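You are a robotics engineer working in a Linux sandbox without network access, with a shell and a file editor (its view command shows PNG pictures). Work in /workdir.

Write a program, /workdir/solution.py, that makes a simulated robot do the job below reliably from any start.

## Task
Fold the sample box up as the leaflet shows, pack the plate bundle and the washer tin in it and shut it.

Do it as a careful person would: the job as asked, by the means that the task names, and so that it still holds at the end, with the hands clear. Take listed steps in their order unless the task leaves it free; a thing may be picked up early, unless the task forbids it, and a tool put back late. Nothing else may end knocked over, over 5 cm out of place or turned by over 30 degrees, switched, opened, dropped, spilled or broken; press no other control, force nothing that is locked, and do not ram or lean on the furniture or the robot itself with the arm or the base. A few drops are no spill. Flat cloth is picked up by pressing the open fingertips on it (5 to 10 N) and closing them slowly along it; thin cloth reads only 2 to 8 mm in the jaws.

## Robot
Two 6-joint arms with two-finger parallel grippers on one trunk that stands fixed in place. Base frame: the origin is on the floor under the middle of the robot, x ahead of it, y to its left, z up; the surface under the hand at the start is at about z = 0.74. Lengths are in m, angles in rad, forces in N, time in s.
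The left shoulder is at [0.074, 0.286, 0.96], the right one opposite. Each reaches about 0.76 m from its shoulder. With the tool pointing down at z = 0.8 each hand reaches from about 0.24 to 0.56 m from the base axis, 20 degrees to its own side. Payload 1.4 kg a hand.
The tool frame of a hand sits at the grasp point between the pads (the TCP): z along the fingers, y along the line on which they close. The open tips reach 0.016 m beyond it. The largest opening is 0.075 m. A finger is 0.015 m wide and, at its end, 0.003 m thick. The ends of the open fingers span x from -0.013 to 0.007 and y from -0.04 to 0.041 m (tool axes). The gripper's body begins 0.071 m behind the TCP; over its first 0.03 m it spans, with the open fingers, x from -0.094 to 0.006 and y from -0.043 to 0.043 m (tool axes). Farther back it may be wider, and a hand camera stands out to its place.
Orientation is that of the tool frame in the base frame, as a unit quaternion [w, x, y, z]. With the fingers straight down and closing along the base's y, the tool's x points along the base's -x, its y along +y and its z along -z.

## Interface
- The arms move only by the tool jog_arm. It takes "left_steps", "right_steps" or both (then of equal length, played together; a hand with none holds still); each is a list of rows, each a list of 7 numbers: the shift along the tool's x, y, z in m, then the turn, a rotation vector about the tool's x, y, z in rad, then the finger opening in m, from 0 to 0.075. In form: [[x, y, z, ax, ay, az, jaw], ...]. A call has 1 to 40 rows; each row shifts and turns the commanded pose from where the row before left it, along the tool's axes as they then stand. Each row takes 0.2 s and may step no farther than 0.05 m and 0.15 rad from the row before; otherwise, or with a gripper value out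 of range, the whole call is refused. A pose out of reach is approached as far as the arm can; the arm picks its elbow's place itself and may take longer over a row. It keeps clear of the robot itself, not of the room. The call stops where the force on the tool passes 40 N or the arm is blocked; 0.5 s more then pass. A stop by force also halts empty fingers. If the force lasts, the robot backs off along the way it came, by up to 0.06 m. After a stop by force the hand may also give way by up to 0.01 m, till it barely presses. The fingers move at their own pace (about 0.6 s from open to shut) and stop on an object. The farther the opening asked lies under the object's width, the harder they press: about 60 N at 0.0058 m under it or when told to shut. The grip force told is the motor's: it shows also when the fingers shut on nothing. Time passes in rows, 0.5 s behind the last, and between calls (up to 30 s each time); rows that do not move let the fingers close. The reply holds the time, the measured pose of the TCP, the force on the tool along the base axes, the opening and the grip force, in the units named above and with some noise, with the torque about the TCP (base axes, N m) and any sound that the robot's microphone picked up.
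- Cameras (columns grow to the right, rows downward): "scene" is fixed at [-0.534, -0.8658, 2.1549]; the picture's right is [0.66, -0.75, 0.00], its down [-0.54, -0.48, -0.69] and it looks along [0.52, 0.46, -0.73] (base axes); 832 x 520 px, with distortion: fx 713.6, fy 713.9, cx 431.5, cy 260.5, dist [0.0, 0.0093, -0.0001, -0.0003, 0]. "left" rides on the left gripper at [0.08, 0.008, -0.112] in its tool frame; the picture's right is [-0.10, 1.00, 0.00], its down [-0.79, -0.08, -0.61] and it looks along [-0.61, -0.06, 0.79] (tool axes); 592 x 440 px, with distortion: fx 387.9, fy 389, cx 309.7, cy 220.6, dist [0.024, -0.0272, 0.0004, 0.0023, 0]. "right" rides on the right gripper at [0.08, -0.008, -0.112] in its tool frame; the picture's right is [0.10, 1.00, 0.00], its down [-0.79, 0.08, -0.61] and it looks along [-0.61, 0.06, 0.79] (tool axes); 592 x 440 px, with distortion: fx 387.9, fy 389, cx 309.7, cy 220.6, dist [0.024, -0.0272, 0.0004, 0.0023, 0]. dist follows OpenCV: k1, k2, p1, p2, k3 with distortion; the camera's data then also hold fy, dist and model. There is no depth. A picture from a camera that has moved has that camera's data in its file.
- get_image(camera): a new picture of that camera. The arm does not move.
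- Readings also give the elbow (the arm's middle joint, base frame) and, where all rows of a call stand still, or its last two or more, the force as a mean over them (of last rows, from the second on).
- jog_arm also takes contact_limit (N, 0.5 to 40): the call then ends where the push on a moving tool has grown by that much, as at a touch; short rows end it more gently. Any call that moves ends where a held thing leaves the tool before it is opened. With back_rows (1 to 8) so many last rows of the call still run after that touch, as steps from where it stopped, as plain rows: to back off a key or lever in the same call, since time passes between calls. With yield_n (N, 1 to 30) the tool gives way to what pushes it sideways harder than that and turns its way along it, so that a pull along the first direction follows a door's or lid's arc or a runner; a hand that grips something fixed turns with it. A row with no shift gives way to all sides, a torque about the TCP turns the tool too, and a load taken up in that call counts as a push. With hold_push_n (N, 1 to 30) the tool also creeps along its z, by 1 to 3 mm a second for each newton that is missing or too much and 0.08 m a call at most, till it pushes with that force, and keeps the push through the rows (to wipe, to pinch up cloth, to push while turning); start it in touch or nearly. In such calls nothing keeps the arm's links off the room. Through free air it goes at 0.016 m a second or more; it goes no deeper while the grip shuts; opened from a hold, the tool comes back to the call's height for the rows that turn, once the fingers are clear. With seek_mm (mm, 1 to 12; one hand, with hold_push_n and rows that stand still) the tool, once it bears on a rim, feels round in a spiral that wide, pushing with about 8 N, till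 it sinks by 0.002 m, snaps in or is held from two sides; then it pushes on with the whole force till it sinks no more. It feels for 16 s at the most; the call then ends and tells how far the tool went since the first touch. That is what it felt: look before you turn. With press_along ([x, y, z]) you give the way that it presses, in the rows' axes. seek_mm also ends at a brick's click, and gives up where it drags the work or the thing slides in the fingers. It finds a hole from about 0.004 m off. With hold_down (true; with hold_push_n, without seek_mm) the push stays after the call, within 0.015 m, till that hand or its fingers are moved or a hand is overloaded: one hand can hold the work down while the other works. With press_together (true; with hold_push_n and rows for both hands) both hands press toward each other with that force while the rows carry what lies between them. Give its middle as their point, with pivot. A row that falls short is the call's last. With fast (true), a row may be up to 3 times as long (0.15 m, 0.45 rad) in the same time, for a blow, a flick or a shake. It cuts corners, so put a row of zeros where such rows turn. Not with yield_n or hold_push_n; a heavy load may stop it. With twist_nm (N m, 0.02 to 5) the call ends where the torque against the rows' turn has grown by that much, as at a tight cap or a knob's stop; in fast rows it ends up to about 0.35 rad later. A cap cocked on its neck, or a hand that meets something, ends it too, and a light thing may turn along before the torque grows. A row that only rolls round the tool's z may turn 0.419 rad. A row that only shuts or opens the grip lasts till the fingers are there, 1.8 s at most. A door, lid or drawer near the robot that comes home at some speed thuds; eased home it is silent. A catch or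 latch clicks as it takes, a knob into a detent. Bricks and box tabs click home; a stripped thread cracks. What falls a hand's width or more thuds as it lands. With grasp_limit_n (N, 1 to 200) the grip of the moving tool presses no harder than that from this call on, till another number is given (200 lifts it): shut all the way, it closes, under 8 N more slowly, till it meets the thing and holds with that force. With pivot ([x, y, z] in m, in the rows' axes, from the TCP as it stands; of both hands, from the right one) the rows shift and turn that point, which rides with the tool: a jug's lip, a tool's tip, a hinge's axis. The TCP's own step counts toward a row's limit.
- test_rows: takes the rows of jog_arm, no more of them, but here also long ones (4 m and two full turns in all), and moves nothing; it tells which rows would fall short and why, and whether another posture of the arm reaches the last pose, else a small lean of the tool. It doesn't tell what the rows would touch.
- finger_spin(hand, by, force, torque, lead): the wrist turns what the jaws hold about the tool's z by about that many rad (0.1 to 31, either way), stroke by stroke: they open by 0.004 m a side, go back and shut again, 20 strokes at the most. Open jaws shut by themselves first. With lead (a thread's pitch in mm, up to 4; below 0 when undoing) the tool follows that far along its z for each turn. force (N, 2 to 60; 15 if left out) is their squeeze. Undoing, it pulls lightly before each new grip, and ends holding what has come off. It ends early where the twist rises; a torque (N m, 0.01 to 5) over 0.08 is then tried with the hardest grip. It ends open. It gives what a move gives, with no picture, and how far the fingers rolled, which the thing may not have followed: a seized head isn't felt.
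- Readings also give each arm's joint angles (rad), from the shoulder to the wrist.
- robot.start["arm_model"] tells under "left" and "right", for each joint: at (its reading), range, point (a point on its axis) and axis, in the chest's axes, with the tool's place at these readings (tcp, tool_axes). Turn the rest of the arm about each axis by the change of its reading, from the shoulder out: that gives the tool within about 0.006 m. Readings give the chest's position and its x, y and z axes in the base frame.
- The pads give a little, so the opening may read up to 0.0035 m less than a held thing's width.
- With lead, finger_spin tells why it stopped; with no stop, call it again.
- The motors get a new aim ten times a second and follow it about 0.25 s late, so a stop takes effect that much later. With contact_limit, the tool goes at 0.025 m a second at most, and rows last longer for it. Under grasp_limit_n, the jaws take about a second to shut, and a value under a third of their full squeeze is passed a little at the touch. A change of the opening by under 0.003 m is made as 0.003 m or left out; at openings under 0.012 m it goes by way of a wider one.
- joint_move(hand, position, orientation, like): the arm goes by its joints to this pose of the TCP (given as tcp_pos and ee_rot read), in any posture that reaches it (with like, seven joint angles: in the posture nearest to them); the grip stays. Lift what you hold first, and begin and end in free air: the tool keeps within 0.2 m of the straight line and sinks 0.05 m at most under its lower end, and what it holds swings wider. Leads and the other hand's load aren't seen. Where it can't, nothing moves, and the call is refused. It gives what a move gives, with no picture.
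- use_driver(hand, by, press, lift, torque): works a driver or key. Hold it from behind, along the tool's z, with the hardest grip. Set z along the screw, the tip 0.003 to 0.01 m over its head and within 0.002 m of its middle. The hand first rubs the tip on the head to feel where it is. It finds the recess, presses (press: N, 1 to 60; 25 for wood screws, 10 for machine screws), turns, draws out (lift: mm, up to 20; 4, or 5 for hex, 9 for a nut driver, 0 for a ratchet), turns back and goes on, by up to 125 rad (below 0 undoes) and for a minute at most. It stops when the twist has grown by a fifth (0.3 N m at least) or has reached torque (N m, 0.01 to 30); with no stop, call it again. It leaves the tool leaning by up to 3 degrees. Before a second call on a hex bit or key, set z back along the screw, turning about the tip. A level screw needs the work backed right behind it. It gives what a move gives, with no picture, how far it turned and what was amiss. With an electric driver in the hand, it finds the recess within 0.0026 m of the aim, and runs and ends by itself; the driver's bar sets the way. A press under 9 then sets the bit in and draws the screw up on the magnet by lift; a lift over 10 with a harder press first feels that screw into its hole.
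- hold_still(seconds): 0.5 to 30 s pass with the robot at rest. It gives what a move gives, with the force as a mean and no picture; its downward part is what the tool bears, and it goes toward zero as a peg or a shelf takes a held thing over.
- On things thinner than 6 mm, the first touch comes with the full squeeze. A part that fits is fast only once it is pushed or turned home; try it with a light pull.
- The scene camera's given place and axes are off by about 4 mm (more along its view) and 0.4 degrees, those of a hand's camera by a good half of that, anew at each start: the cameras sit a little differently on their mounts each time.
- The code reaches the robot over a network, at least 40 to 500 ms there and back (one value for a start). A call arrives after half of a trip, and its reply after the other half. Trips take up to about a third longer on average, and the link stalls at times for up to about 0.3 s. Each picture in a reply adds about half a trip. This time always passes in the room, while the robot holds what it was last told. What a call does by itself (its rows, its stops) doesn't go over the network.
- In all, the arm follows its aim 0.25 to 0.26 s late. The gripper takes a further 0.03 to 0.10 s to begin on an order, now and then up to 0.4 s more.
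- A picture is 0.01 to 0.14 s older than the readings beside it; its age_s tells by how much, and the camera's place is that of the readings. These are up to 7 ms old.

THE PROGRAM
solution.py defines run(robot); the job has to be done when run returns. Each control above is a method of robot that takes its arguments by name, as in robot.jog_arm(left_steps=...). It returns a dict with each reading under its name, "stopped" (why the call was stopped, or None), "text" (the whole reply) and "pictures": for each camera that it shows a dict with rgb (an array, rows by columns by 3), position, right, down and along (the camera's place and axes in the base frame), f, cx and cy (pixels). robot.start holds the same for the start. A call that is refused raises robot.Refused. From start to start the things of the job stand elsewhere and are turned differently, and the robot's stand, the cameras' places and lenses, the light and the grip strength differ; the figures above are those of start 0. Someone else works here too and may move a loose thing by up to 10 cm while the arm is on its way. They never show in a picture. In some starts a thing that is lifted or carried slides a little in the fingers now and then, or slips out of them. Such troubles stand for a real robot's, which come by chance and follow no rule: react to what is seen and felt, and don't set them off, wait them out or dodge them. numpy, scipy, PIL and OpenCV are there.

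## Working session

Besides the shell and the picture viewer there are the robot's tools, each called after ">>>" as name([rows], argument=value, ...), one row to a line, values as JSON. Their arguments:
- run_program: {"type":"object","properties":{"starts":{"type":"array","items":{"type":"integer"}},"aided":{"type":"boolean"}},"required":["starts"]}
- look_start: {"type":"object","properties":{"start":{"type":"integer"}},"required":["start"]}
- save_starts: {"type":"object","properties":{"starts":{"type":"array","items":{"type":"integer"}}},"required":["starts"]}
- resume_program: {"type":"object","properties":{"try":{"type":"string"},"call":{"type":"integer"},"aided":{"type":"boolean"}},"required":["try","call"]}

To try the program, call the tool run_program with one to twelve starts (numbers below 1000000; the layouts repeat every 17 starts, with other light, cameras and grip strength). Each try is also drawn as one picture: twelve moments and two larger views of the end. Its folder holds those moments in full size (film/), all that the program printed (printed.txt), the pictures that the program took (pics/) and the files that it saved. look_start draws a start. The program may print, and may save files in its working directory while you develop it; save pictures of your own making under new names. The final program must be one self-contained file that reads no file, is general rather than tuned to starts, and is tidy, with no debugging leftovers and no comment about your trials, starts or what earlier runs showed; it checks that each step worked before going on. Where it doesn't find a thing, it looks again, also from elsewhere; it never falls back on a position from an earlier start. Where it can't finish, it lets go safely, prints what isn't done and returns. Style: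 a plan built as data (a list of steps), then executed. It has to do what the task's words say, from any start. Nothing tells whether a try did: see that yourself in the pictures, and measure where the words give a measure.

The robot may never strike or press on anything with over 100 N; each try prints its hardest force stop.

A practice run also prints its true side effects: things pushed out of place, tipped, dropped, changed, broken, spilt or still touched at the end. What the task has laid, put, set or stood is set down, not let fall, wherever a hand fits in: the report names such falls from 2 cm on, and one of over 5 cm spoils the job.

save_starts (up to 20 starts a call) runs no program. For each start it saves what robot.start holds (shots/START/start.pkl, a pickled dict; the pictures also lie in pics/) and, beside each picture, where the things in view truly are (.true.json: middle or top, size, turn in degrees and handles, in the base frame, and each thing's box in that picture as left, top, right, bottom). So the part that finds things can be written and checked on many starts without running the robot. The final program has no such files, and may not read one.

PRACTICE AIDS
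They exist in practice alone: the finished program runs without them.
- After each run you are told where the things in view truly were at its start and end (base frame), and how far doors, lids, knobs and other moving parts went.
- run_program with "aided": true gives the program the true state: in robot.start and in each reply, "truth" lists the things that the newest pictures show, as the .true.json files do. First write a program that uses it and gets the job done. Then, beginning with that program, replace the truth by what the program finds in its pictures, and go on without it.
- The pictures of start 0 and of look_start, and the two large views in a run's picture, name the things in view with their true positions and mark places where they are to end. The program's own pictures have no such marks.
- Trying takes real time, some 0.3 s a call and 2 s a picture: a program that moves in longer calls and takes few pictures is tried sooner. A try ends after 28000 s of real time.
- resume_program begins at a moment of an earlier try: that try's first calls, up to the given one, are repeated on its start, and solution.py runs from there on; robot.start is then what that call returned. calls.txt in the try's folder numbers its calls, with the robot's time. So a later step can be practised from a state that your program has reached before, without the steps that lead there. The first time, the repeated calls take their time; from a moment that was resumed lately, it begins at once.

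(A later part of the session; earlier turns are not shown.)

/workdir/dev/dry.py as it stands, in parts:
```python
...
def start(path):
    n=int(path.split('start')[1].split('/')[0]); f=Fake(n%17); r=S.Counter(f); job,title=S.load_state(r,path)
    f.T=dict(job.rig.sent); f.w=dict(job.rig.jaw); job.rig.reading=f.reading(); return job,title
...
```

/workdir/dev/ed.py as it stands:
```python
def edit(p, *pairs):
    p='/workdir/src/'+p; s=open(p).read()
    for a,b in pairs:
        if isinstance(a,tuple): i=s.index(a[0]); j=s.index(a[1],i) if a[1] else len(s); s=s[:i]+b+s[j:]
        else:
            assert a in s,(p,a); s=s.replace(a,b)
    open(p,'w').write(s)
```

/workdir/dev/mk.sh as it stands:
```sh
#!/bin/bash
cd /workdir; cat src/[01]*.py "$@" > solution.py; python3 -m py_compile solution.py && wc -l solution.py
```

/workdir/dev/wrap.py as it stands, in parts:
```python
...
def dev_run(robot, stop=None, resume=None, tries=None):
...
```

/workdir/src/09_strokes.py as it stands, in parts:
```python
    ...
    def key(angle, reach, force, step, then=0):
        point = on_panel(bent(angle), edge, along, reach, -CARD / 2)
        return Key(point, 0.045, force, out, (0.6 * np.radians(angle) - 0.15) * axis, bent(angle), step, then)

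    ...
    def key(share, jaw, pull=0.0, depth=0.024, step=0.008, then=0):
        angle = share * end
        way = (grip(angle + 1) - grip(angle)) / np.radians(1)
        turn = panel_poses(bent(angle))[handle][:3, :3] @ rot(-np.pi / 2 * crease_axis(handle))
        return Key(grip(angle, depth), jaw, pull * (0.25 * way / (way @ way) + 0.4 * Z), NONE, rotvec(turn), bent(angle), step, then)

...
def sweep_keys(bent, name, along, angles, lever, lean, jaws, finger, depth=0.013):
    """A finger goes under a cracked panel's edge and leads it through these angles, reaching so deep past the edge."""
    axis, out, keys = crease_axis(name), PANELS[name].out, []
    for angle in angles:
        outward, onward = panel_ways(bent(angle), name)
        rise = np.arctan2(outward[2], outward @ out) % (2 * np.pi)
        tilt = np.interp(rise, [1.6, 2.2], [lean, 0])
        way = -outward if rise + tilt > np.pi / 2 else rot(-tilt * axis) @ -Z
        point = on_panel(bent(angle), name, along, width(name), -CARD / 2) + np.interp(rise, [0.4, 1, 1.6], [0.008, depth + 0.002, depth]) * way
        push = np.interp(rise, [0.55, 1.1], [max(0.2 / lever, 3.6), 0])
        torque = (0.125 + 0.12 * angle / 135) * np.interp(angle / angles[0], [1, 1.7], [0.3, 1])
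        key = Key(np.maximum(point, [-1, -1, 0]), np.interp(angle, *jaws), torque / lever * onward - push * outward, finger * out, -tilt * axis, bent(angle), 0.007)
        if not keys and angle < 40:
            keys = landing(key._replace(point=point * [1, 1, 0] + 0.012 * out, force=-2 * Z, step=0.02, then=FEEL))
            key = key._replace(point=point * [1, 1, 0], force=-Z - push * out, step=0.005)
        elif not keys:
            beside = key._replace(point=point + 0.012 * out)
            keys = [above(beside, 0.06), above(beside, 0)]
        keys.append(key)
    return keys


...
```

>>> run_program(starts=[9,14,16,15], aided=true)

```text
start 9: the program ran to its end; ended at 1589 s after 488 calls; force stops 0; side effects: none; picture: runs/086_start9/film.png
truly, at the start (base frame, m): sample box middle [0.492, 0.219, 0.741], turned 170.0 degrees; plate bundle middle [0.5, -0.188, 0.748], turned -80.0 degrees; sample box inside top [0.492, 0.217, 0.743], turned 170.0 degrees; washer tin middle [0.625, -0.223, 0.748], turned -94.0 degrees; sample box right front ear middle [0.398, 0.344, 0.741], turned to -0.0 degrees (shut 90.0, open 0.0); folded work shirt middle [0.54, 0.646, 0.769], turned -89.0 degrees; folded work shirt middle [0.557, 0.651, 0.749], turned -91.0 degrees; sample box inner wall middle [0.521, 0.387, 0.741], turned to 0.0 degrees (shut 90.0, open 0.0); sample box wall top middle [0.516, 0.357, 0.741], turned to -0.0 degrees (shut 90.0, open 0.0); sample box front wall middle [0.511, 0.327, 0.741], turned to -0.0 degrees (shut 90.0, open 0.0); sample box right side middle [0.38, 0.238, 0.741], turned to -0.0 degrees (shut 90.0, open 0.0); sample box left front ear middle [0.623, 0.306, 0.741], turned to -0.0 degrees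 (shut 90.0, open 0.0)
truly, at the end (base frame, m): folded work shirt middle [0.54, 0.646, 0.769], turned -89.0 degrees; folded work shirt middle [0.557, 0.651, 0.749], turned -91.0 degrees; sample box wall top middle [0.419, 0.173, 0.797], turned to 89.5 degrees (shut 90.0, open 0.0); sample box front wall middle [0.419, 0.176, 0.769], turned to 89.5 degrees (shut 90.0, open 0.0); sample box inner wall middle [0.419, 0.169, 0.769], turned to 89.8 degrees (shut 90.0, open 0.0); top tool cabinet drawer middle [-0.05, -0.617, 0.872], slid to 0.0 (shut 0.0, open 0.375)
truly, parts that move: sample box right front ear turns from 90 (shut) to 0 (open) degrees: -0 at the start, -14.9 to 154.7 on the way, 89.6 at the end; sample box inner wall turns from 90 (shut) to 0 (open) degrees: 0 at the start, 0 to 108.3 on the way, 89.8 at the end; sample box wall top turns from 90 (shut) to 0 (open) degrees: -0 at the start, -0 to 96.9 on the way, 89.5 at the end; sample box front wall turns from 90 (shut) to 0 (open) degrees: -0 at the start, -0.1 to 90.5 on the way, 89.5 at the end; sample box right side turns from 90 (shut) to 0 (open) degrees: -0 at the start, -2.5 to 141.9 on the way, 89.7 at the end; sample box left front ear turns from 90 (shut) to 0 (open) degrees: -0 at the start, -10.3 to 153.1 on the way, 89.6 at the end; sample box right back ear turns from 90 (shut) to 0 (open) degrees: 0 at the start, -14.9 to 151.3 on the way, 89.5 at the end; sample box right lid wing turns from 90 (shut) to 0 (open) degrees: 0 at the start, -0.1 to 169.8 on the way, 100.6 at the end
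END None

start 14: the program ran to its end; ended at 1062 s after 362 calls; force stops 0; side effects: none; picture: runs/086_start14/film.png
truly, at the start (base frame, m): sample box middle [0.487, 0.222, 0.741], turned 161.0 degrees; plate bundle middle [0.425, -0.236, 0.748], turned 11.0 degrees; sample box inside top [0.487, 0.221, 0.743], turned 161.0 degrees; washer tin middle [0.516, -0.222, 0.748], turned -92.0 degrees; sample box lid flap middle [0.388, -0.074, 0.741], turned to 0.0 degrees (shut 90.0, open 0.0); folded work shirt middle [0.49, 0.596, 0.769], turned -89.0 degrees; folded work shirt middle [0.507, 0.601, 0.749], turned -91.0 degrees; sample box right front ear middle [0.414, 0.361, 0.741], turned to -0.0 degrees (shut 90.0, open 0.0); sample box lid middle [0.419, 0.02, 0.741], turned to 0.0 degrees (shut 90.0, open 0.0); sample box left lid wing middle [0.516, -0.016, 0.741], turned to 0.0 degrees (shut 90.0, open 0.0); sample box right lid wing middle [0.32, 0.05, 0.741], turned to 0.0 degrees (shut 90.0, open 0.0); sample box inner wall middle [0.542, 0.384, 0.741], turned to -0.0 degrees (shut 90.0, open 0.0); sample box wall top middle [0.532, 0.355, 0.741], turned to -0.0 degrees (shut 90.0, open 0.0); sample box right side middle [0.379, 0.259, 0.741], turned to -0.0 degrees (shut 90.0, open 0.0); sample box front wall middle [0.522, 0.326, 0.741], turned to -0.0 degrees (shut 90.0, open 0.0); sample box back wall middle [0.453, 0.119, 0.741], turned to -0.0 degrees (shut 90.0, open 0.0)
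truly, at the end (base frame, m): sample box middle [0.407, 0.089, 0.784], turned -170.0 degrees; plate bundle middle [0.426, -0.344, 0.748], turned 11.0 degrees; washer tin middle [0.565, -0.258, 0.748], turned -92.0 degrees; folded work shirt middle [0.49, 0.596, 0.769], turned -89.0 degrees; folded work shirt middle [0.507, 0.601, 0.749], turned -91.0 degrees; ear defenders middle [0.1, -0.8, 1.001], turned 170.0 degrees; sample box front wall middle [0.398, 0.144, 0.85], turned to 89.5 degrees (shut 90.0, open 0.0); sample box wall top middle [0.401, 0.127, 0.871], turned to 89.7 degrees (shut 90.0, open 0.0); sample box lid flap middle [0.46, -0.207, 0.745], turned to 8.5 degrees (shut 90.0, open 0.0); sample box right lid wing middle [0.344, -0.13, 0.752], turned to 28.8 degrees (shut 90.0, open 0.0)
truly, parts that move: sample box lid flap turns from 90 (shut) to 0 (open) degrees: 0 at the start, 0 to 36.5 on the way, 8.5 at the end; sample box right front ear turns from 90 (shut) to 0 (open) degrees: -0 at the start, -10 to 156.2 on the way, 89.6 at the end; sample box lid turns from 90 (shut) to 0 (open) degrees: 0 at the start, -1.3 to 5 on the way, -0.3 at the end; sample box left lid wing turns from 90 (shut) to 0 (open) degrees: 0 at the start, 0 to 172 on the way, 102.7 at the end; sample box right lid wing turns from 90 (shut) to 0 (open) degrees: 0 at the start, 0 to 44.1 on the way, 28.8 at the end; sample box inner wall turns from 90 (shut) to 0 (open) degrees: -0 at the start, -0 to 104.7 on the way, 89.6 at the end; sample box wall top turns from 90 (shut) to 0 (open) degrees: -0 at the start, -0 to 96 on the way, 89.7 at the end; sample box right side turns from 90 (shut) to 0 (open) degrees: -0 at the start, -0.1 to 139.6 on the way, 89.6 at the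 end
END fold the near wing in

start 16: the program ran to its end; ended at 1023 s after 355 calls; force stops 1, the hardest at 40 N; side effects: none; picture: runs/086_start16/film.png
truly, at the start (base frame, m): sample box middle [0.391, 0.214, 0.741], turned 158.0 degrees; plate bundle middle [0.325, -0.231, 0.748], turned 177.0 degrees; sample box inside top [0.391, 0.212, 0.743], turned 158.0 degrees; washer tin middle [0.478, -0.208, 0.748], turned -114.0 degrees; sample box right side middle [0.286, 0.257, 0.741], turned to -0.0 degrees (shut 90.0, open 0.0); sample box back wall middle [0.351, 0.113, 0.741], turned to -0.0 degrees (shut 90.0, open 0.0); sample box right back ear middle [0.246, 0.157, 0.741], turned to 0.0 degrees (shut 90.0, open 0.0); sample box front wall middle [0.432, 0.315, 0.741], turned to -0.0 degrees (shut 90.0, open 0.0); sample box lid flap middle [0.275, -0.076, 0.741], turned to 0.0 degrees (shut 90.0, open 0.0); sample box left side middle [0.497, 0.171, 0.741], turned to -0.0 degrees (shut 90.0, open 0.0); sample box right front ear middle [0.326, 0.356, 0.741], turned to -0.0 degrees (shut 90.0, open 0.0); sample box left back ear middle [0.457, 0.072, 0.741], turned to 0.0 degrees (shut 90.0, open 0.0); sample box wall top middle [0.444, 0.344, 0.741], turned to -0.0 degrees (shut 90.0, open 0.0); sample box lid middle [0.312, 0.016, 0.741], turned to -0.0 degrees (shut 90.0, open 0.0); sample box right lid wing middle [0.215, 0.052, 0.741], turned to 0.0 degrees (shut 90.0, open 0.0); sample box inner wall middle [0.455, 0.372, 0.741], turned to -0.0 degrees (shut 90.0, open 0.0)
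truly, at the end (base frame, m): sample box middle [0.404, 0.08, 0.785], turned -178.0 degrees; plate bundle middle [0.374, -0.347, 0.748], turned 177.0 degrees; sample box inside top [0.404, 0.078, 0.785], turned -178.0 degrees; washer tin middle [0.564, -0.259, 0.748], turned -114.0 degrees; folded work shirt middle [0.44, 0.596, 0.769], turned -89.0 degrees; folded work shirt middle [0.457, 0.601, 0.749], turned -91.0 degrees; sample box lid flap middle [0.414, -0.22, 0.745], turned to 8.5 degrees (shut 90.0, open 0.0); sample box front wall middle [0.402, 0.135, 0.851], turned to 89.5 degrees (shut 90.0, open 0.0); sample box inner wall middle [0.402, 0.129, 0.848], turned to 89.6 degrees (shut 90.0, open 0.0); sample box wall top middle [0.402, 0.118, 0.873], turned to 89.7 degrees (shut 90.0, open 0.0); sample box right lid wing middle [0.308, -0.127, 0.745], turned to 8.6 degrees (shut 90.0, open 0.0)
truly, parts that move: sample box right side turns from 90 (shut) to 0 (open) degrees: -0 at the start, -0.1 to 140.8 on the way, 89.4 at the end; sample box back wall turns from 90 (shut) to 0 (open) degrees: -0 at the start, -3.5 to 89.5 on the way, 32.1 at the end; sample box right back ear turns from 90 (shut) to 0 (open) degrees: 0 at the start, -12.7 to 158.6 on the way, 87.8 at the end; sample box front wall turns from 90 (shut) to 0 (open) degrees: -0 at the start, -0.1 to 90.5 on the way, 89.5 at the end; sample box lid flap turns from 90 (shut) to 0 (open) degrees: 0 at the start, -0.1 to 36.9 on the way, 8.5 at the end; sample box left side turns from 90 (shut) to 0 (open) degrees: -0 at the start, -0 to 141.8 on the way, 89.2 at the end; sample box right front ear turns from 90 (shut) to 0 (open) degrees: -0 at the start, -12.7 to 159.1 on the way, 89.6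 at the end; sample box left back ear turns from 90 (shut) to 0 (open) degrees: 0 at the start, -11.9 to 151 on the way, 84.2 at the end
END fold the near wing in

start 15: the program ran to its end; ended at 887 s after 336 calls; force stops 0; side effects: none; picture: runs/086_start15/film.png
truly, at the start (base frame, m): sample box middle [0.326, 0.072, 0.741], turned -3.0 degrees; plate bundle middle [0.261, -0.228, 0.748], turned -57.0 degrees; sample box inside top [0.326, 0.074, 0.743], turned -3.0 degrees; washer tin middle [0.406, -0.211, 0.748], turned -77.0 degrees; sample box back wall middle [0.332, 0.181, 0.741], turned to -0.0 degrees (shut 90.0, open 0.0); sample box left side middle [0.212, 0.079, 0.741], turned to -0.0 degrees (shut 90.0, open 0.0); sample box right side middle [0.44, 0.065, 0.741], turned to -0.0 degrees (shut 90.0, open 0.0); sample box front wall middle [0.32, -0.037, 0.741], turned to -0.0 degrees (shut 90.0, open 0.0); sample box inner wall middle [0.316, -0.098, 0.741], turned to 0.0 degrees (shut 90.0, open 0.0); sample box left back ear middle [0.218, 0.186, 0.741], turned to 0.0 degrees (shut 90.0, open 0.0); sample box wall top middle [0.318, -0.068, 0.741], turned to -0.0 degrees (shut 90.0, open 0.0); sample box right back ear middle [0.446, 0.173, 0.741], turned to 0.0 degrees (shut 90.0, open 0.0); sample box left front ear middle [0.206, -0.029, 0.741], turned to -0.0 degrees (shut 90.0, open 0.0); sample box right front ear middle [0.433, -0.042, 0.741], turned to -0.0 degrees (shut 90.0, open 0.0); sample box lid middle [0.338, 0.285, 0.741], turned to 0.0 degrees (shut 90.0, open 0.0); folding leaflet middle [0.588, 0.147, 0.873], turned -96.0 degrees
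truly, at the end (base frame, m): sample box middle [0.388, -0.091, 0.742], turned 9.0 degrees; plate bundle middle [0.361, -0.393, 0.748], turned -57.0 degrees; sample box inside top [0.388, -0.089, 0.743], turned 9.0 degrees; washer tin middle [0.468, -0.385, 0.748], turned -77.0 degrees; folded work shirt middle [0.34, 0.646, 0.769], turned -89.0 degrees; sample box inner wall middle [0.416, -0.258, 0.753], turned to 0.1 degrees (shut 90.0, open 0.0); sample box wall top middle [0.411, -0.228, 0.749], turned to 0.8 degrees (shut 90.0, open 0.0); sample box lid flap middle [0.337, 0.218, 0.742], turned to 0.7 degrees (shut 90.0, open 0.0); sample box left front ear middle [0.339, -0.181, 0.775], turned to 84.3 degrees (shut 90.0, open 0.0); sample box front wall middle [0.406, -0.198, 0.745], turned to 7.4 degrees (shut 90.0, open 0.0); sample box right front ear middle [0.467, -0.158, 0.776], turned to 87.6 degrees (shut 90.0, open 0.0); sample box left side middle [0.297, -0.106, 0.769], turned to 77.8 degrees (shut 90.0, open 0.0)
truly, parts that move: sample box back wall turns from 90 (shut) to 0 (open) degrees: -0 at the start, -2.1 to 11.7 on the way, -0.6 at the end; sample box left side turns from 90 (shut) to 0 (open) degrees: -0 at the start, -0.1 to 142.7 on the way, 77.8 at the end; sample box right side turns from 90 (shut) to 0 (open) degrees: -0 at the start, -0 to 142.5 on the way, 73 at the end; sample box front wall turns from 90 (shut) to 0 (open) degrees: -0 at the start, -0.1 to 37.9 on the way, 7.4 at the end; sample box inner wall turns from 90 (shut) to 0 (open) degrees: 0 at the start, 0 to 0.1 on the way, 0.1 at the end; sample box left back ear turns from 90 (shut) to 0 (open) degrees: 0 at the start, -13.7 to 155.1 on the way, 86.9 at the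 end; sample box wall top turns from 90 (shut) to 0 (open) degrees: -0 at the start, -0 to 0.8 on the way, 0.8 at the end; sample box right back ear turns from 90 (shut) to 0 (open) degrees: 0 at the start, -13.3 to 157.8 on the way, 88.5 at the end
END roll the front wall over
```

```bash
cd /workdir && for r in 14 16; do echo "#### $r"; grep -v "^ *fit" runs/086_start$r/log.txt | sed -n '/=== .*fold the far wing in attempt 0/,$p' | grep -v "aim \[.* \([3-9][0-9]\|1[0-9][0-9]\)\.[0-9 ]*\] miss" | cut -c1-175 | sed 's/^ *//' | head -40; done; grep -B3 -A2 '!! #' runs/086_start16/log.txt runs/083_start16/log.txt | cut -c1-220
```

```text
#### 14
=== #250 672s fold the far wing in attempt 0
plan cost 1.7 option 1 of 3 {'r': ([-0.06, -0.64, -0.76], [0.08, 0.76, -0.64]), 'l': ([0.07, 0.07, -1.0], [0.71, 0.69, 0.1])} at [399.9  91.6] 2.3s
#253 l aim [ 20.  145.    3.8] miss [ 1.4  0.4 -0.6] F [ 1.6  0.7 23.2] w35.0
#256 r aim [-139.5  233.     1.2] miss [ 1.2 -1.1  0. ] F [-0.2  1.   3. ] w45.0
#257 r aim [-58.1 233.   15.7] miss [ 9.7  0.3 -6.4] F [-1.  -1.5 10.2] w20.6
#264 725s cpu53  back wall [399.1  91.4 181.9] err [-6.3 -1.2 -0.2] tilt 32
bw 33(32~) flap 9(8) nw 12(11) nbe 89(88) fw 103(103) fbe 86(86)
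=== #264 725s fold the near wing in attempt 0
plan cost 0.9 option 1 of 3 {'r': ([0.03, -0.29, -0.96], [0.1, -0.95, 0.3]), 'l': ([-0.14, 0.14, -0.98], [0.69, -0.7, -0.2])} at [399.1  91.4] 2.3s
#267 l aim [-20.  145.    3.4] miss [2.6 0.7 0.4] F [ 0.7 -1.3 21.9] w35.0
#270 r aim [139.2 213.    2.2] miss [ 1.8 -1.1  0.9] F [0.  1.  0.6] w44.6
#271 r aim [ 58.1 213.   17.6] miss [50.7  8.2 -7.6] F [ 6.8 -3.3  6.3] w19.4
#281 786s cpu70  back wall [400.   92.3 182. ] err [-5.3 -0.6 -0.3] tilt 32
bw 32(32) flap 8(8~) nw 12(10) nbe 89(88) fw 103(103~) fbe 87(86)
=== #281 786s fold the near wing in attempt 1
plan cost 1.1 option 1 of 3 {'r': ([0.03, -0.29, -0.96], [0.1, -0.95, 0.3]), 'l': ([-0.14, 0.14, -0.98], [0.69, -0.7, -0.2])} at [400.   92.3] 2.1s
#284 l aim [-20.  145.    3.4] miss [3.2 0.4 0.3] F [-1.4  0.3 22.6] w35.0
#287 r aim [139.2 213.    2.2] miss [ 1.  -0.7 -0.4] F [-0.3  0.5  0. ] w44.8
#288 r aim [ 57.4 213.   15.1] miss [44.9  7.5 -6.4] F [ 5.5 -0.7 10. ] w20.0
#298 850s cpu84  back wall [399.7  92.3 182. ] err [-5.8 -0.5 -0.3] tilt 32
bw 32(32) flap 8(8~) nw 13(10) nbe 88(88) fw 103(103~) fbe 86(86)
=== #298 850s fold the near wing in attempt 2
plan cost 1.7 option 1 of 3 {'r': ([0.0, -0.3, -0.96], [0.0, -0.96, 0.3]), 'l': ([-0.14, 0.14, -0.98], [0.69, -0.7, -0.2])} at [399.7  92.3] 2.1s
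#301 l aim [-20.  145.    3.4] miss [1.9 1.8 0.6] F [ 0.1  0.2 22.9] w35.0
#304 r aim [139.1 213.    2.3] miss [ 1.9 -0.7 -0.7] F [0.  0.8 0.3] w44.6
#305 r aim [ 56.9 213.   13.5] miss [64.2  3.2 -3.1] F [ 7.2  0.2 13.1] w19.4
#312 908s cpu90  back wall [399.4  92.4 182.1] err [-6.2 -0.7 -0.3] tilt 32
bw 32(32) flap 8(8) nw 12(8) nbe 88(88) fw 103(103~) fbe 87(86)
=== #312 908s fold the near wing in attempt 2
plan cost 1.9 option 1 of 3 {'r': ([-0.06, -0.64, -0.76], [0.08, 0.76, -0.64]), 'l': ([-0.14, 0.14, -0.98], [0.69, -0.7, -0.2])} at [399.4  92.4] 2.0s
#315 l aim [-20.  145.    3.4] miss [0.  1.1 0.1] F [-0.5 -0.6 22.4] w35.0
#318 r aim [139.2 213.    1.3] miss [ 2.4 -2.3 -0. ] F [-0.4 -0.5  0.3] w45.0
** #319 right hand out of reach, approached as far as the arm can: row 15 (row 15: the arm would meet the other arm; short by 0.
fold the near wing in: an arm was stopped: out of reach
#340 968s cpu118  back wall [398.6  99.5 190. ] err [-7.  -0.1 -0. ] tilt 31
bw 32(31) flap 9(8~) nw 15(13) nbe 88(88) fw 103(103~) fbe 85(85)
=== #340 968s fold the near wing in attempt 2
plan cost 1.9 option 1 of 3 {'r': ([0.0, -0.3, -0.96], [0.0, -0.96, 0.3]), 'l': ([-0.14, 0.14, -0.98], [0.69, -0.7, -0.2])} at [398.6  99.5] 2.2s
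#343 l aim [-20.  145.    3.4] miss [-1.   0.7  0.1] F [-0.3 -0.1 22. ] w35.0
#346 r aim [138.8 213.    2.3] miss [1.5 2.  0.8] F [2.5 0.7 4.4] w45.0
#### 16
=== #250 665s fold the far wing in attempt 0
plan cost 1.6 option 1 of 3 {'r': ([-0.06, -0.64, -0.76], [0.08, 0.76, -0.64]), 'l': ([0.07, 0.07, -1.0], [0.71, 0.69, 0.1])} at [399.5  93.3] 2.4s
#253 l aim [ 20.  145.    3.8] miss [ 4.8 -0.2 -0.5] F [-0.3 -0.9 24. ] w35.0
#256 r aim [-139.5  233.     1.2] miss [-1.6  1.5  0.2] F [2.6 0.9 3.2] w45.0
#257 r aim [-58.1 233.   15.9] miss [ 5.6  2.2 -6.7] F [-3.6 -1.7  9.2] w20.4
#264 717s cpu56  back wall [398.8  93.6 181.2] err [-4.1  2.4 -0.2] tilt 32
bw 33(32~) flap 9(8) nw 12(11) nbe 89(88) fw 101(103) fbe 85(84~)
=== #264 717s fold the near wing in attempt 0
plan cost 1.1 option 0 of 3 {'r': ([0.03, -0.29, -0.96], [0.1, -0.95, 0.3]), 'l': ([-0.09, 0.05, -1.0], [0.86, -0.5, -0.1])} at [398.8  93.6] 2.1s
#267 l aim [ -0.  138.    3.2] miss [ 3.8 -0.3 -0.4] F [-0.  -0.6 22.2] w35.0
#270 r aim [139.2 213.    2.2] miss [-1.6  1.3  1.4] F [ 1.9  3.2 10.4] w45.0
#271 r aim [ 58.1 213.   18.2] miss [59.7  8.2 -6.8] F [7.1 0.3 9.3] w19.7
#281 779s cpu71  back wall [399.4  94.1 181.3] err [-3.4  2.9 -0.2] tilt 32
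bw 33(32) flap 9(8~) nw 11(8) nbe 89(88) fw 102(103~) fbe 85(84)
=== #281 779s fold the near wing in attempt 1
plan cost 1.5 option 1 of 3 {'r': ([0.0, -0.64, -0.76], [0.0, 0.76, -0.64]), 'l': ([-0.2, 0.0, -0.98], [0.98, -0.01, -0.2])} at [399.4  94.1] 2.1s
#284 l aim [-20.  145.    3.4] miss [3.  0.5 0.1] F [ 1.  -0.3 23.1] w35.0
#287 r aim [139.3 213.    1.3] miss [-2.   1.5  2.9] F [ 1.1  2.7 11.4] w45.0
!! #288 stopped in row 3 (right hand): the force on the tool passed its limit at 40 N (the readings are from
fold the near wing in: an arm was stopped: stopped in row 3 (right hand): the force on the tool passed its limit at 40 N (the readings are from after the stop); the commanded 
#303 827s cpu77  back wall [399.3  94.5 181.5] err [-3.6  3.2  0.1] tilt 32
bw 33(32) flap 9(8) nw 11(8) nbe 88(88) fw 102(103) fbe 84(84~)
=== #303 827s fold the near wing in attempt 2
plan cost 1.8 option 1 of 3 {'r': ([-0.06, -0.64, -0.76], [0.08, 0.76, -0.64]), 'l': ([-0.2, 0.0, -0.98], [0.98, -0.01, -0.2])} at [399.3  94.5] 2.0s
#306 l aim [-20.  145.    3.4] miss [-0.1 -1.5 -0.8] F [-1.4 -0.6 21.9] w35.0
#309 r aim [139.3 213.    1.3] miss [ 2.  -0.4  3.3] F [ 3.2  4.6 11.8] w44.9
#310 r aim [ 56.9 213.   16.4] miss [55.   4.  -6.5] F [ 7.5 -0.6 12.1] w18.8
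#320 889s cpu87  back wall [399.7  93.8 181.3] err [-3.6  2.2 -0.2] tilt 32
bw 33(32) flap 9(8~) nw 12(8) nbe 88(88) fw 103(103~) fbe 85(84)
=== #320 889s fold the near wing in attempt 2
plan cost 2.8 option 1 of 3 {'r': ([0.0, -0.3, -0.96], [0.0, -0.96, 0.3]), 'l': ([-0.08, 0.29, -0.96], [0.25, -0.92, -0.3])} at [399.7  93.8] 2.2s
#323 l aim [-20.  145.    3.6] miss [-1.7 -2.2  0.3] F [-0.9  0.4 21.8] w35.0
#326 r aim [139.2 213.    2.3] miss [0.9 1.  2.2] F [ 0.5  2.8 10.5] w44.9
#327 r aim [ 56.9 213.   16.3] miss [55.4  6.5 -6.5] F [ 8.5 -0.8 10.8] w19.0
#337 953s cpu98  back wall [399.7  94.3 181.6] err [-3.4  2.5 -0.2] tilt 32
bw 33(32) flap 9(8~) nw 11(8) nbe 88(88) fw 102(103~) fbe 85(84)
=== #337 953s fold the near wing in attempt 2
plan cost 2.4 option 1 of 3 {'r': ([0.04, -0.39, -0.92], [0.09, -0.92, 0.39]), 'l': ([-0.28, 0.08, -0.96], [0.92, -0.26, -0.3])} at [399.7  94.3] 2.0s
#340 l aim [-20.  145.    3.6] miss [-2.5 -0.8  0.9] F [-0.6  0.6 20.5] w35.0
#343 r aim [139.3 213.    2.9] miss [ 1.9 -0.6  1.8] F [1.2 0.9 7.1] w44.8
runs/086_start16/log.txt-      #284 l aim [-20.  145.    3.4] miss [3.  0.5 0.1] F [ 1.  -0.3 23.1] w35.0
runs/086_start16/log.txt-    fit #286 r 19/33 [0. 0. 0.] 0.0s
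runs/086_start16/log.txt-      #287 r aim [139.3 213.    1.3] miss [-2.   1.5  2.9] F [ 1.1  2.7 11.4] w45.0
runs/086_start16/log.txt:  !! #288 stopped in row 3 (right hand): the force on the tool passed its limit at 40 N (the readings are from
runs/086_start16/log.txt-fold the near wing in: an arm was stopped: stopped in row 3 (right hand): the force on the tool passed its limit at 40 N (the readings are from after the stop); the commanded pose is now the meas
runs/086_start16/log.txt-      #293 l aim [-13.  145.9  33.2] miss [-1.  -1.  -0.8] F [-0.1  0.7 -0.8] w35.0
--
runs/083_start16/log.txt-    fit #128 l 90/107 [-1.3  1.1 -0.1] 0.0s
runs/083_start16/log.txt-    fit #129 r 41/48 [0.1 1.3 0.6] 0.0s
runs/083_start16/log.txt-      #130 r aim [20. 60.  3.] miss [1.3 0.2 0.6] F [-0.5  0.3 23.4] w50.0
runs/083_start16/log.txt:  !! #131 stopped in row 8 (left hand): the force on the tool passed its limit at 40 N (the readings are from 
runs/083_start16/log.txt-stand the near side up: an arm was stopped: stopped in row 8 (left hand): the force on the tool passed its limit at 40 N (the readings are from after the stop); the commanded pose is now the meas
runs/083_start16/log.txt-      #136 l aim [132.7 -43.9  34.4] miss [-0.9  0.5  1.4] F [-0.3  1.6 -1.3] w45.0
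```

```bash
cd /workdir && python3 - <<'E'
import sys; sys.path.insert(0,'dev')
from ed import edit
edit('09_strokes.py', ("np.interp(rise, [0.4, 1, 1.6], [0.008, depth + 0.002, depth]) * way", "np.interp(rise, [0.4, 1, 1.5], [0.008, 0.014, depth]) * way"),
 ("key = key._replace(point=point * [1, 1, 0], force=-Z - push * out, step=0.005)", "key = key._replace(point=point * [1, 1, 0] + 0.001 * Z, force=-push * out, step=0.005)"))
E
cat > dev/x.py <<'E'
def run(robot):
    n = 14 if abs(robot.start['time'] - 725) < 3 else 16
    dev_run(robot, resume='/workdir/runs/086_start%d/state0264.pkl' % n, stop='set the tray down', tries=2)
E
dev/mk.sh dev/wrap.py dev/x.py; grep -v "^ *fit" runs/086_start15/log.txt | grep -E "===|plan cost [0-9]\.|plan cost [0-9][0-9]\.|^[a-z]|  #[0-9]+ [0-9]+s|!!|\*\*" | cut -c1-175 | sed 's/^ *//; s/{.*}//' | tail -75; cut -c1-150 /tmp/dry15.txt
```

```text
2364 solution.py
plan cost 2.8 option 2 of 3  at [400.2 -88.8] 1.1s
#113 284s cpu26  base [399.6 -89.4   0.7] err [5.1 1.2 0.4] tilt 0
=== #113 284s crack the near side attempt 0
plan cost 1.5 option 6 of 24  at [399.6 -89.4] 3.1s
#126 334s cpu30  base [399.2 -88.8   0.5] err [5.3 2.5 0.6] tilt 0
=== #126 334s stand the near side up attempt 0
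plan cost 0.2 option 2 of 3  at [399.2 -88.8] 0.9s
#139 375s cpu32  base [399.5 -89.3   0.7] err [4.7 2.  0.4] tilt 0
=== #139 375s turn the far back ear in attempt 0
plan cost 6.0 option 2 of 12  at [405. -90.] 1.4s
plan cost 0.0 option 0 of 12  at [399.5 -89.3] 0.4s
#146 399s cpu39  base [406.4 -89.7   9.2] err [5.6 2.2 0.6] tilt 0
plan cost 0.0 option 0 of 12  at [406.4 -89.7] 0.4s
#153 416s cpu40  base [407.9 -88.8  14. ] err [4.9 1.1 0.5] tilt 0
plan cost 0.0 option 0 of 12  at [407.9 -88.8] 0.4s
#160 433s cpu41  base [405.7 -90.9  16. ] err [5.5 2.4 0.7] tilt 0
turn the far back ear in: the hands find no room for it
#165 439s cpu43  base [405.9 -91.6  15.8] err [5.7 1.7 0.5] tilt 0
=== #165 439s turn the far back ear in attempt 1
plan cost 6.5 option 6 of 12  at [405. -90.] 1.4s
plan cost 5.0 option 2 of 12  at [375. -90.] 1.7s
plan cost 0.1 option 0 of 12  at [405.9 -91.6] 0.4s
#172 459s cpu51  base [384.3 -87.   12.2] err [4.9 1.8 0.5] tilt 0
plan cost 0.0 option 0 of 12  at [384.3 -87. ] 0.4s
#179 474s cpu52  base [380.3 -90.8   9.7] err [4.5 1.  0.4] tilt 0
plan cost 5.7 option 6 of 12  at [380.3 -90.8] 1.9s
#190 505s cpu56  base [370.9 -91.8   7.8] err [4.5 2.2 0.4] tilt 0
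=== #190 505s turn the far back ear in attempt 2
plan cost 4.6 option 2 of 12  at [370.9 -91.8] 1.6s
#201 536s cpu59  base [366.5 -94.4   6.8] err [5.6 1.5 0.4] tilt 0
=== #201 536s turn the near back ear in attempt 0
plan cost 3.9 option 10 of 12  at [366.5 -94.4] 1.8s
#213 567s cpu62  base [381.1 -95.3   9.9] err [3.1 0.4 0.2] tilt 0
=== #213 567s turn the near back ear in attempt 1
plan cost 3.7 option 10 of 12  at [381.1 -95.3] 2.2s
#224 598s cpu66  base [418.1 -90.4  16.8] err [4.4 1.  0.4] tilt 0
=== #224 598s turn the near back ear in attempt 2
plan cost 3.4 option 2 of 12  at [418.1 -90.4] 1.9s
#236 636s cpu69  base [441.9 -87.1  20.8] err [5.6 0.7 0.3] tilt 0
=== #236 636s turn the near back ear in attempt 2
plan cost 2.5 option 6 of 12  at [441.9 -87.1] 1.8s
#247 666s cpu72  base [441.4 -86.3  20.8] err [5.2 1.6 0.3] tilt 0
=== #247 666s turn the far front ear in attempt 0
plan cost 1.3 option 2 of 6  at [390. -90.] 1.1s
plan cost 0.0 option 0 of 12  at [441.4 -86.3] 0.5s
#254 686s cpu76  base [412.6 -80.6  16.1] err [4.5 1.  0.4] tilt 0
plan cost 0.0 option 0 of 12  at [412.6 -80.6] 0.5s
#261 705s cpu77  base [404.9 -89.1  11.6] err [4.8 1.1 0.5] tilt 0
plan cost 0.0 option 0 of 12  at [404.9 -89.1] 0.5s
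#268 723s cpu79  base [382.7 -88.8  11. ] err [5.  0.3 0.3] tilt 0
plan cost 0.0 option 0 of 12  at [382.7 -88.8] 0.5s
#276 741s cpu82  base [393.7 -88.9   9.8] err [5.2 1.5 0.4] tilt 0
plan cost 1.7 option 2 of 6  at [393.7 -88.9] 1.2s
#288 780s cpu84  base [393.8 -89.6   9.8] err [5.2 1.1 0.3] tilt 0
=== #288 780s turn the near front ear in attempt 0
plan cost 1.1 option 3 of 6  at [393.8 -89.6] 1.1s
#299 815s cpu87  base [392.8 -88.4   9.9] err [4.2 2.3 0.4] tilt 0
=== #299 815s crack the front wall attempt 0
plan cost 1.1 option 8 of 12  at [392.8 -88.4] 1.3s
#310 850s cpu89  base [393.1 -88.5   9.8] err [4.6 2.2 0.3] tilt 0
=== #310 850s roll the front wall over attempt 0
roll the front wall over: the hands find no room for it
#315 858s cpu92  base [393.2 -89.1   9.9] err [4.7 1.7 0.4] tilt 0
=== #315 858s roll the front wall over attempt 1
roll the front wall over: the hands find no room for it
#320 864s cpu94  base [393.8 -89.9   9.7] err [5.4 0.9 0.3] tilt 0
=== #320 864s roll the front wall over attempt 2
roll the front wall over: the hands find no room for it
#325 870s cpu96  base [393.4 -89.7   9.8] err [4.9 1.1 0.3] tilt 0
=== #325 870s roll the front wall over attempt 2
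roll the front wall over: the hands find no room for it
#330 876s cpu99  base [393.4 -89.9   9.7] err [5.  0.8 0.3] tilt 0
=== #330 876s roll the front wall over attempt 2
roll the front wall over: the hands find no room for it
#335 882s cpu101  base [393.1 -90.1   9.7] err [4.6 0.6 0.3] tilt 0
mpba[0.0/48] [327.7  76.   -2.6] cpu 2
mwta[0.0/120] [327.7  76.   -2.6] cpu 4
sbir[0.0/0 0.0/0] [320. -90.  -0.] cpu 1
cfs[100.0/None 100.0/None ..49.. 0.0/0 9.7/1] [335.  -90.   17.2] cpu 22
sfsu[1.0/2] [335.  -90.   17.2] cpu 2
cns[0.2/14] [335.  -90.   17.2] cpu 5
snsu[100.0/None 100.0/None ..26.. 0.0/0 3.1/2] [350.  -90.   17.2] cpu 16
tfbei[1.2/0] [350.  -90.   17.2] cpu 2
tnbei[6.5/10] [350.  -90.   17.2] cpu 3
tffei[0.7/2] [350.  -90.   17.2] cpu 2
tnfei[1.0/3] [350.  -90.   17.2] cpu 2
cfw[100.0/None 3.6/3 0.0/0 3.6/3] [320. -90.  -0.] cpu 6
rfwo[1.2/0 100.0/None] [320. -90.  -0.] cpu 1
cfw[1.6/2] [320. -90.  -0.] cpu 2
cnw[2.8/3] [320. -90.  -0.] cpu 3
cf[2.1/0] [320. -90.  -0.] cpu 1
fbwu[2.2/5] [320. -90.  -0.] cpu 4
ffwi[4.2/2] [320. -90.  -0.] cpu 2
fnwi[100.0/None 100.0/None ..7.. 0.6/0 5.1/0] [320.  -90.   -8.6] cpu 8
ffi[0.2/1] [320.  -90.   -8.6] cpu 2
ppb[0.0/8 0.0/8] [320.  -90.   -8.6] cpu 1
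pwt[0.0/15 0.0/15] [320.  -90.   -8.6] cpu 2
sl[3.6/0] [320.  -90.   -8.6] cpu 1
080_start15 [320. -90.  -0.] mpba[0.0/48] mwta[0.0/120] sbir[0.0/0 0.0/0] cfs[100.0/None 100.0/None ..49.. 0.0/0 9.7/1] sfsu[1.0/2] cns[0.2/14] snsu[1
```

>>> resume_program(try="086_start16", call=264, aided=true)

```text
start 16: the program ran to its end; ended at 896 s after 49 calls; force stops 0; side effects: none; picture: runs/087_start16/film.png
truly, at the start (base frame, m): sample box middle [0.391, 0.214, 0.741], turned 158.0 degrees; plate bundle middle [0.325, -0.231, 0.748], turned 177.0 degrees; sample box inside top [0.391, 0.212, 0.743], turned 158.0 degrees; washer tin middle [0.478, -0.208, 0.748], turned -114.0 degrees; sample box right side middle [0.286, 0.257, 0.741], turned to -0.0 degrees (shut 90.0, open 0.0); sample box back wall middle [0.351, 0.113, 0.741], turned to -0.0 degrees (shut 90.0, open 0.0); sample box right back ear middle [0.246, 0.157, 0.741], turned to 0.0 degrees (shut 90.0, open 0.0); sample box front wall middle [0.432, 0.315, 0.741], turned to -0.0 degrees (shut 90.0, open 0.0); sample box lid flap middle [0.275, -0.076, 0.741], turned to 0.0 degrees (shut 90.0, open 0.0); sample box left side middle [0.497, 0.171, 0.741], turned to -0.0 degrees (shut 90.0, open 0.0); sample box right front ear middle [0.326, 0.356, 0.741], turned to -0.0 degrees (shut 90.0, open 0.0); sample box left back ear middle [0.457, 0.072, 0.741], turned to 0.0 degrees (shut 90.0, open 0.0); sample box wall top middle [0.444, 0.344, 0.741], turned to -0.0 degrees (shut 90.0, open 0.0); sample box lid middle [0.312, 0.016, 0.741], turned to -0.0 degrees (shut 90.0, open 0.0); sample box right lid wing middle [0.215, 0.052, 0.741], turned to 0.0 degrees (shut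 90.0, open 0.0); sample box inner wall middle [0.455, 0.372, 0.741], turned to -0.0 degrees (shut 90.0, open 0.0)
truly, at the end (base frame, m): sample box middle [0.403, 0.08, 0.785], turned -178.0 degrees; plate bundle middle [0.374, -0.347, 0.748], turned 177.0 degrees; sample box inside top [0.403, 0.077, 0.785], turned -178.0 degrees; washer tin middle [0.564, -0.259, 0.748], turned -114.0 degrees; folded work shirt middle [0.44, 0.596, 0.769], turned -89.0 degrees; folded work shirt middle [0.457, 0.601, 0.749], turned -91.0 degrees; sample box lid flap middle [0.411, -0.206, 0.763], turned to 68.0 degrees (shut 90.0, open 0.0); sample box front wall middle [0.402, 0.134, 0.852], turned to 89.5 degrees (shut 90.0, open 0.0); sample box inner wall middle [0.402, 0.128, 0.848], turned to 89.5 degrees (shut 90.0, open 0.0); sample box wall top middle [0.402, 0.117, 0.873], turned to 89.7 degrees (shut 90.0, open 0.0); sample box right lid wing middle [0.331, -0.126, 0.762], turned to 102.8 degrees (shut 90.0, open 0.0)
truly, parts that move: sample box right side turns from 90 (shut) to 0 (open) degrees: -0 at the start, -0.1 to 140.8 on the way, 89.5 at the end; sample box back wall turns from 90 (shut) to 0 (open) degrees: -0 at the start, -3.5 to 89.5 on the way, 32.2 at the end; sample box right back ear turns from 90 (shut) to 0 (open) degrees: 0 at the start, -12.7 to 158.6 on the way, 87.8 at the end; sample box front wall turns from 90 (shut) to 0 (open) degrees: -0 at the start, -0.1 to 90.5 on the way, 89.5 at the end; sample box lid flap turns from 90 (shut) to 0 (open) degrees: 0 at the start, -0.1 to 116.4 on the way, 68 at the end; sample box left side turns from 90 (shut) to 0 (open) degrees: -0 at the start, -0 to 141.8 on the way, 89.2 at the end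; sample box right front ear turns from 90 (shut) to 0 (open) degrees: -0 at the start, -12.7 to 159.1 on the way, 89.6 at the end; sample box left back ear turns from 90 (shut) to 0 (open) degrees: 0 at the start, -11.9 to 151 on the way, 84.2 at the end
END None
```

```bash
cd /workdir && ls runs | tail -20 && ls runs/086_start15 | head -50 && wc -l src/* && cat dev/mk.sh dev/full.py dev/sm.sh
```

```text
079_start5
080_start1
080_start12
080_start15
080_start7
081_start1
082_start15
083_start1
083_start13
083_start14
083_start16
083_start6
083_start9
084_start9
085_start12
086_start14
086_start15
086_start16
086_start9
087_start16
calls.txt
film
film.png
log.txt
map.png
pics
printed.txt
sight0004.pkl
sight0005.pkl
sight0007.pkl
sight0008.pkl
sight0010.pkl
sight0011.pkl
sight0013.pkl
sight0014.pkl
sight0016.pkl
sight0017.pkl
sight0019.pkl
sight0020.pkl
sight0022.pkl
sight0024.pkl
sight0026.pkl
sight0028.pkl
sight0037.pkl
sight0039.pkl
sight0041.pkl
sight0050.pkl
sight0052.pkl
sight0053.pkl
sight0056.pkl
sight0057.pkl
sight0059.pkl
sight0060.pkl
sight0063.pkl
sight0064.pkl
sight0066.pkl
sight0067.pkl
sight0070.pkl
sight0071.pkl
sight0073.pkl
sight0074.pkl
sight0077.pkl
sight0078.pkl
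sight0080.pkl
sight0081.pkl
sight0084.pkl
sight0085.pkl
sight0088.pkl
sight0089.pkl
sight0100.pkl
   150 src/01_kin.py
    56 src/02_body.py
   115 src/03_card.py
   128 src/04_belief.py
   317 src/05_sight.py
   159 src/06_rig.py
   247 src/07_plan.py
   245 src/08_eyes.py
   309 src/09_strokes.py
   478 src/10_job.py
  2204 total
#!/bin/bash
cd /workdir; cat src/[01]*.py "$@" > solution.py; python3 -m py_compile solution.py && wc -l solution.py
def run(robot): dev_run(robot)
#!/bin/bash
# only the eventful steps: retries, failures, mismatches
for r in "$@"; do echo -n "--- $r"; grep -E '^===|^[a-z].*: |!!|\*\*|^END|Trace|Error' /workdir/runs/$r/log.txt | awk '/^ +[a-z]+ -?[0-9]/{s="";for(i=1;i<NF;i+=2) if($(i+1)~/!!/) s=s" "$i" "$(i+1); printf " {%s}", s; next} /^===/{sub(/^=== /,""); sub(/ attempt 0/,""); gsub(/ the /," "); printf "\n%s", $0; next} {sub(/^ */,""); sub(/^[a-z ]*: /,""); printf " | %s", substr($0,1,90)}' | sed -E 's/ \| \*\* #[0-9]+ heard: click, click$//' | grep -E 'attempt|\||\{' | sed '1s/^/\n/'; echo; done | grep .
```

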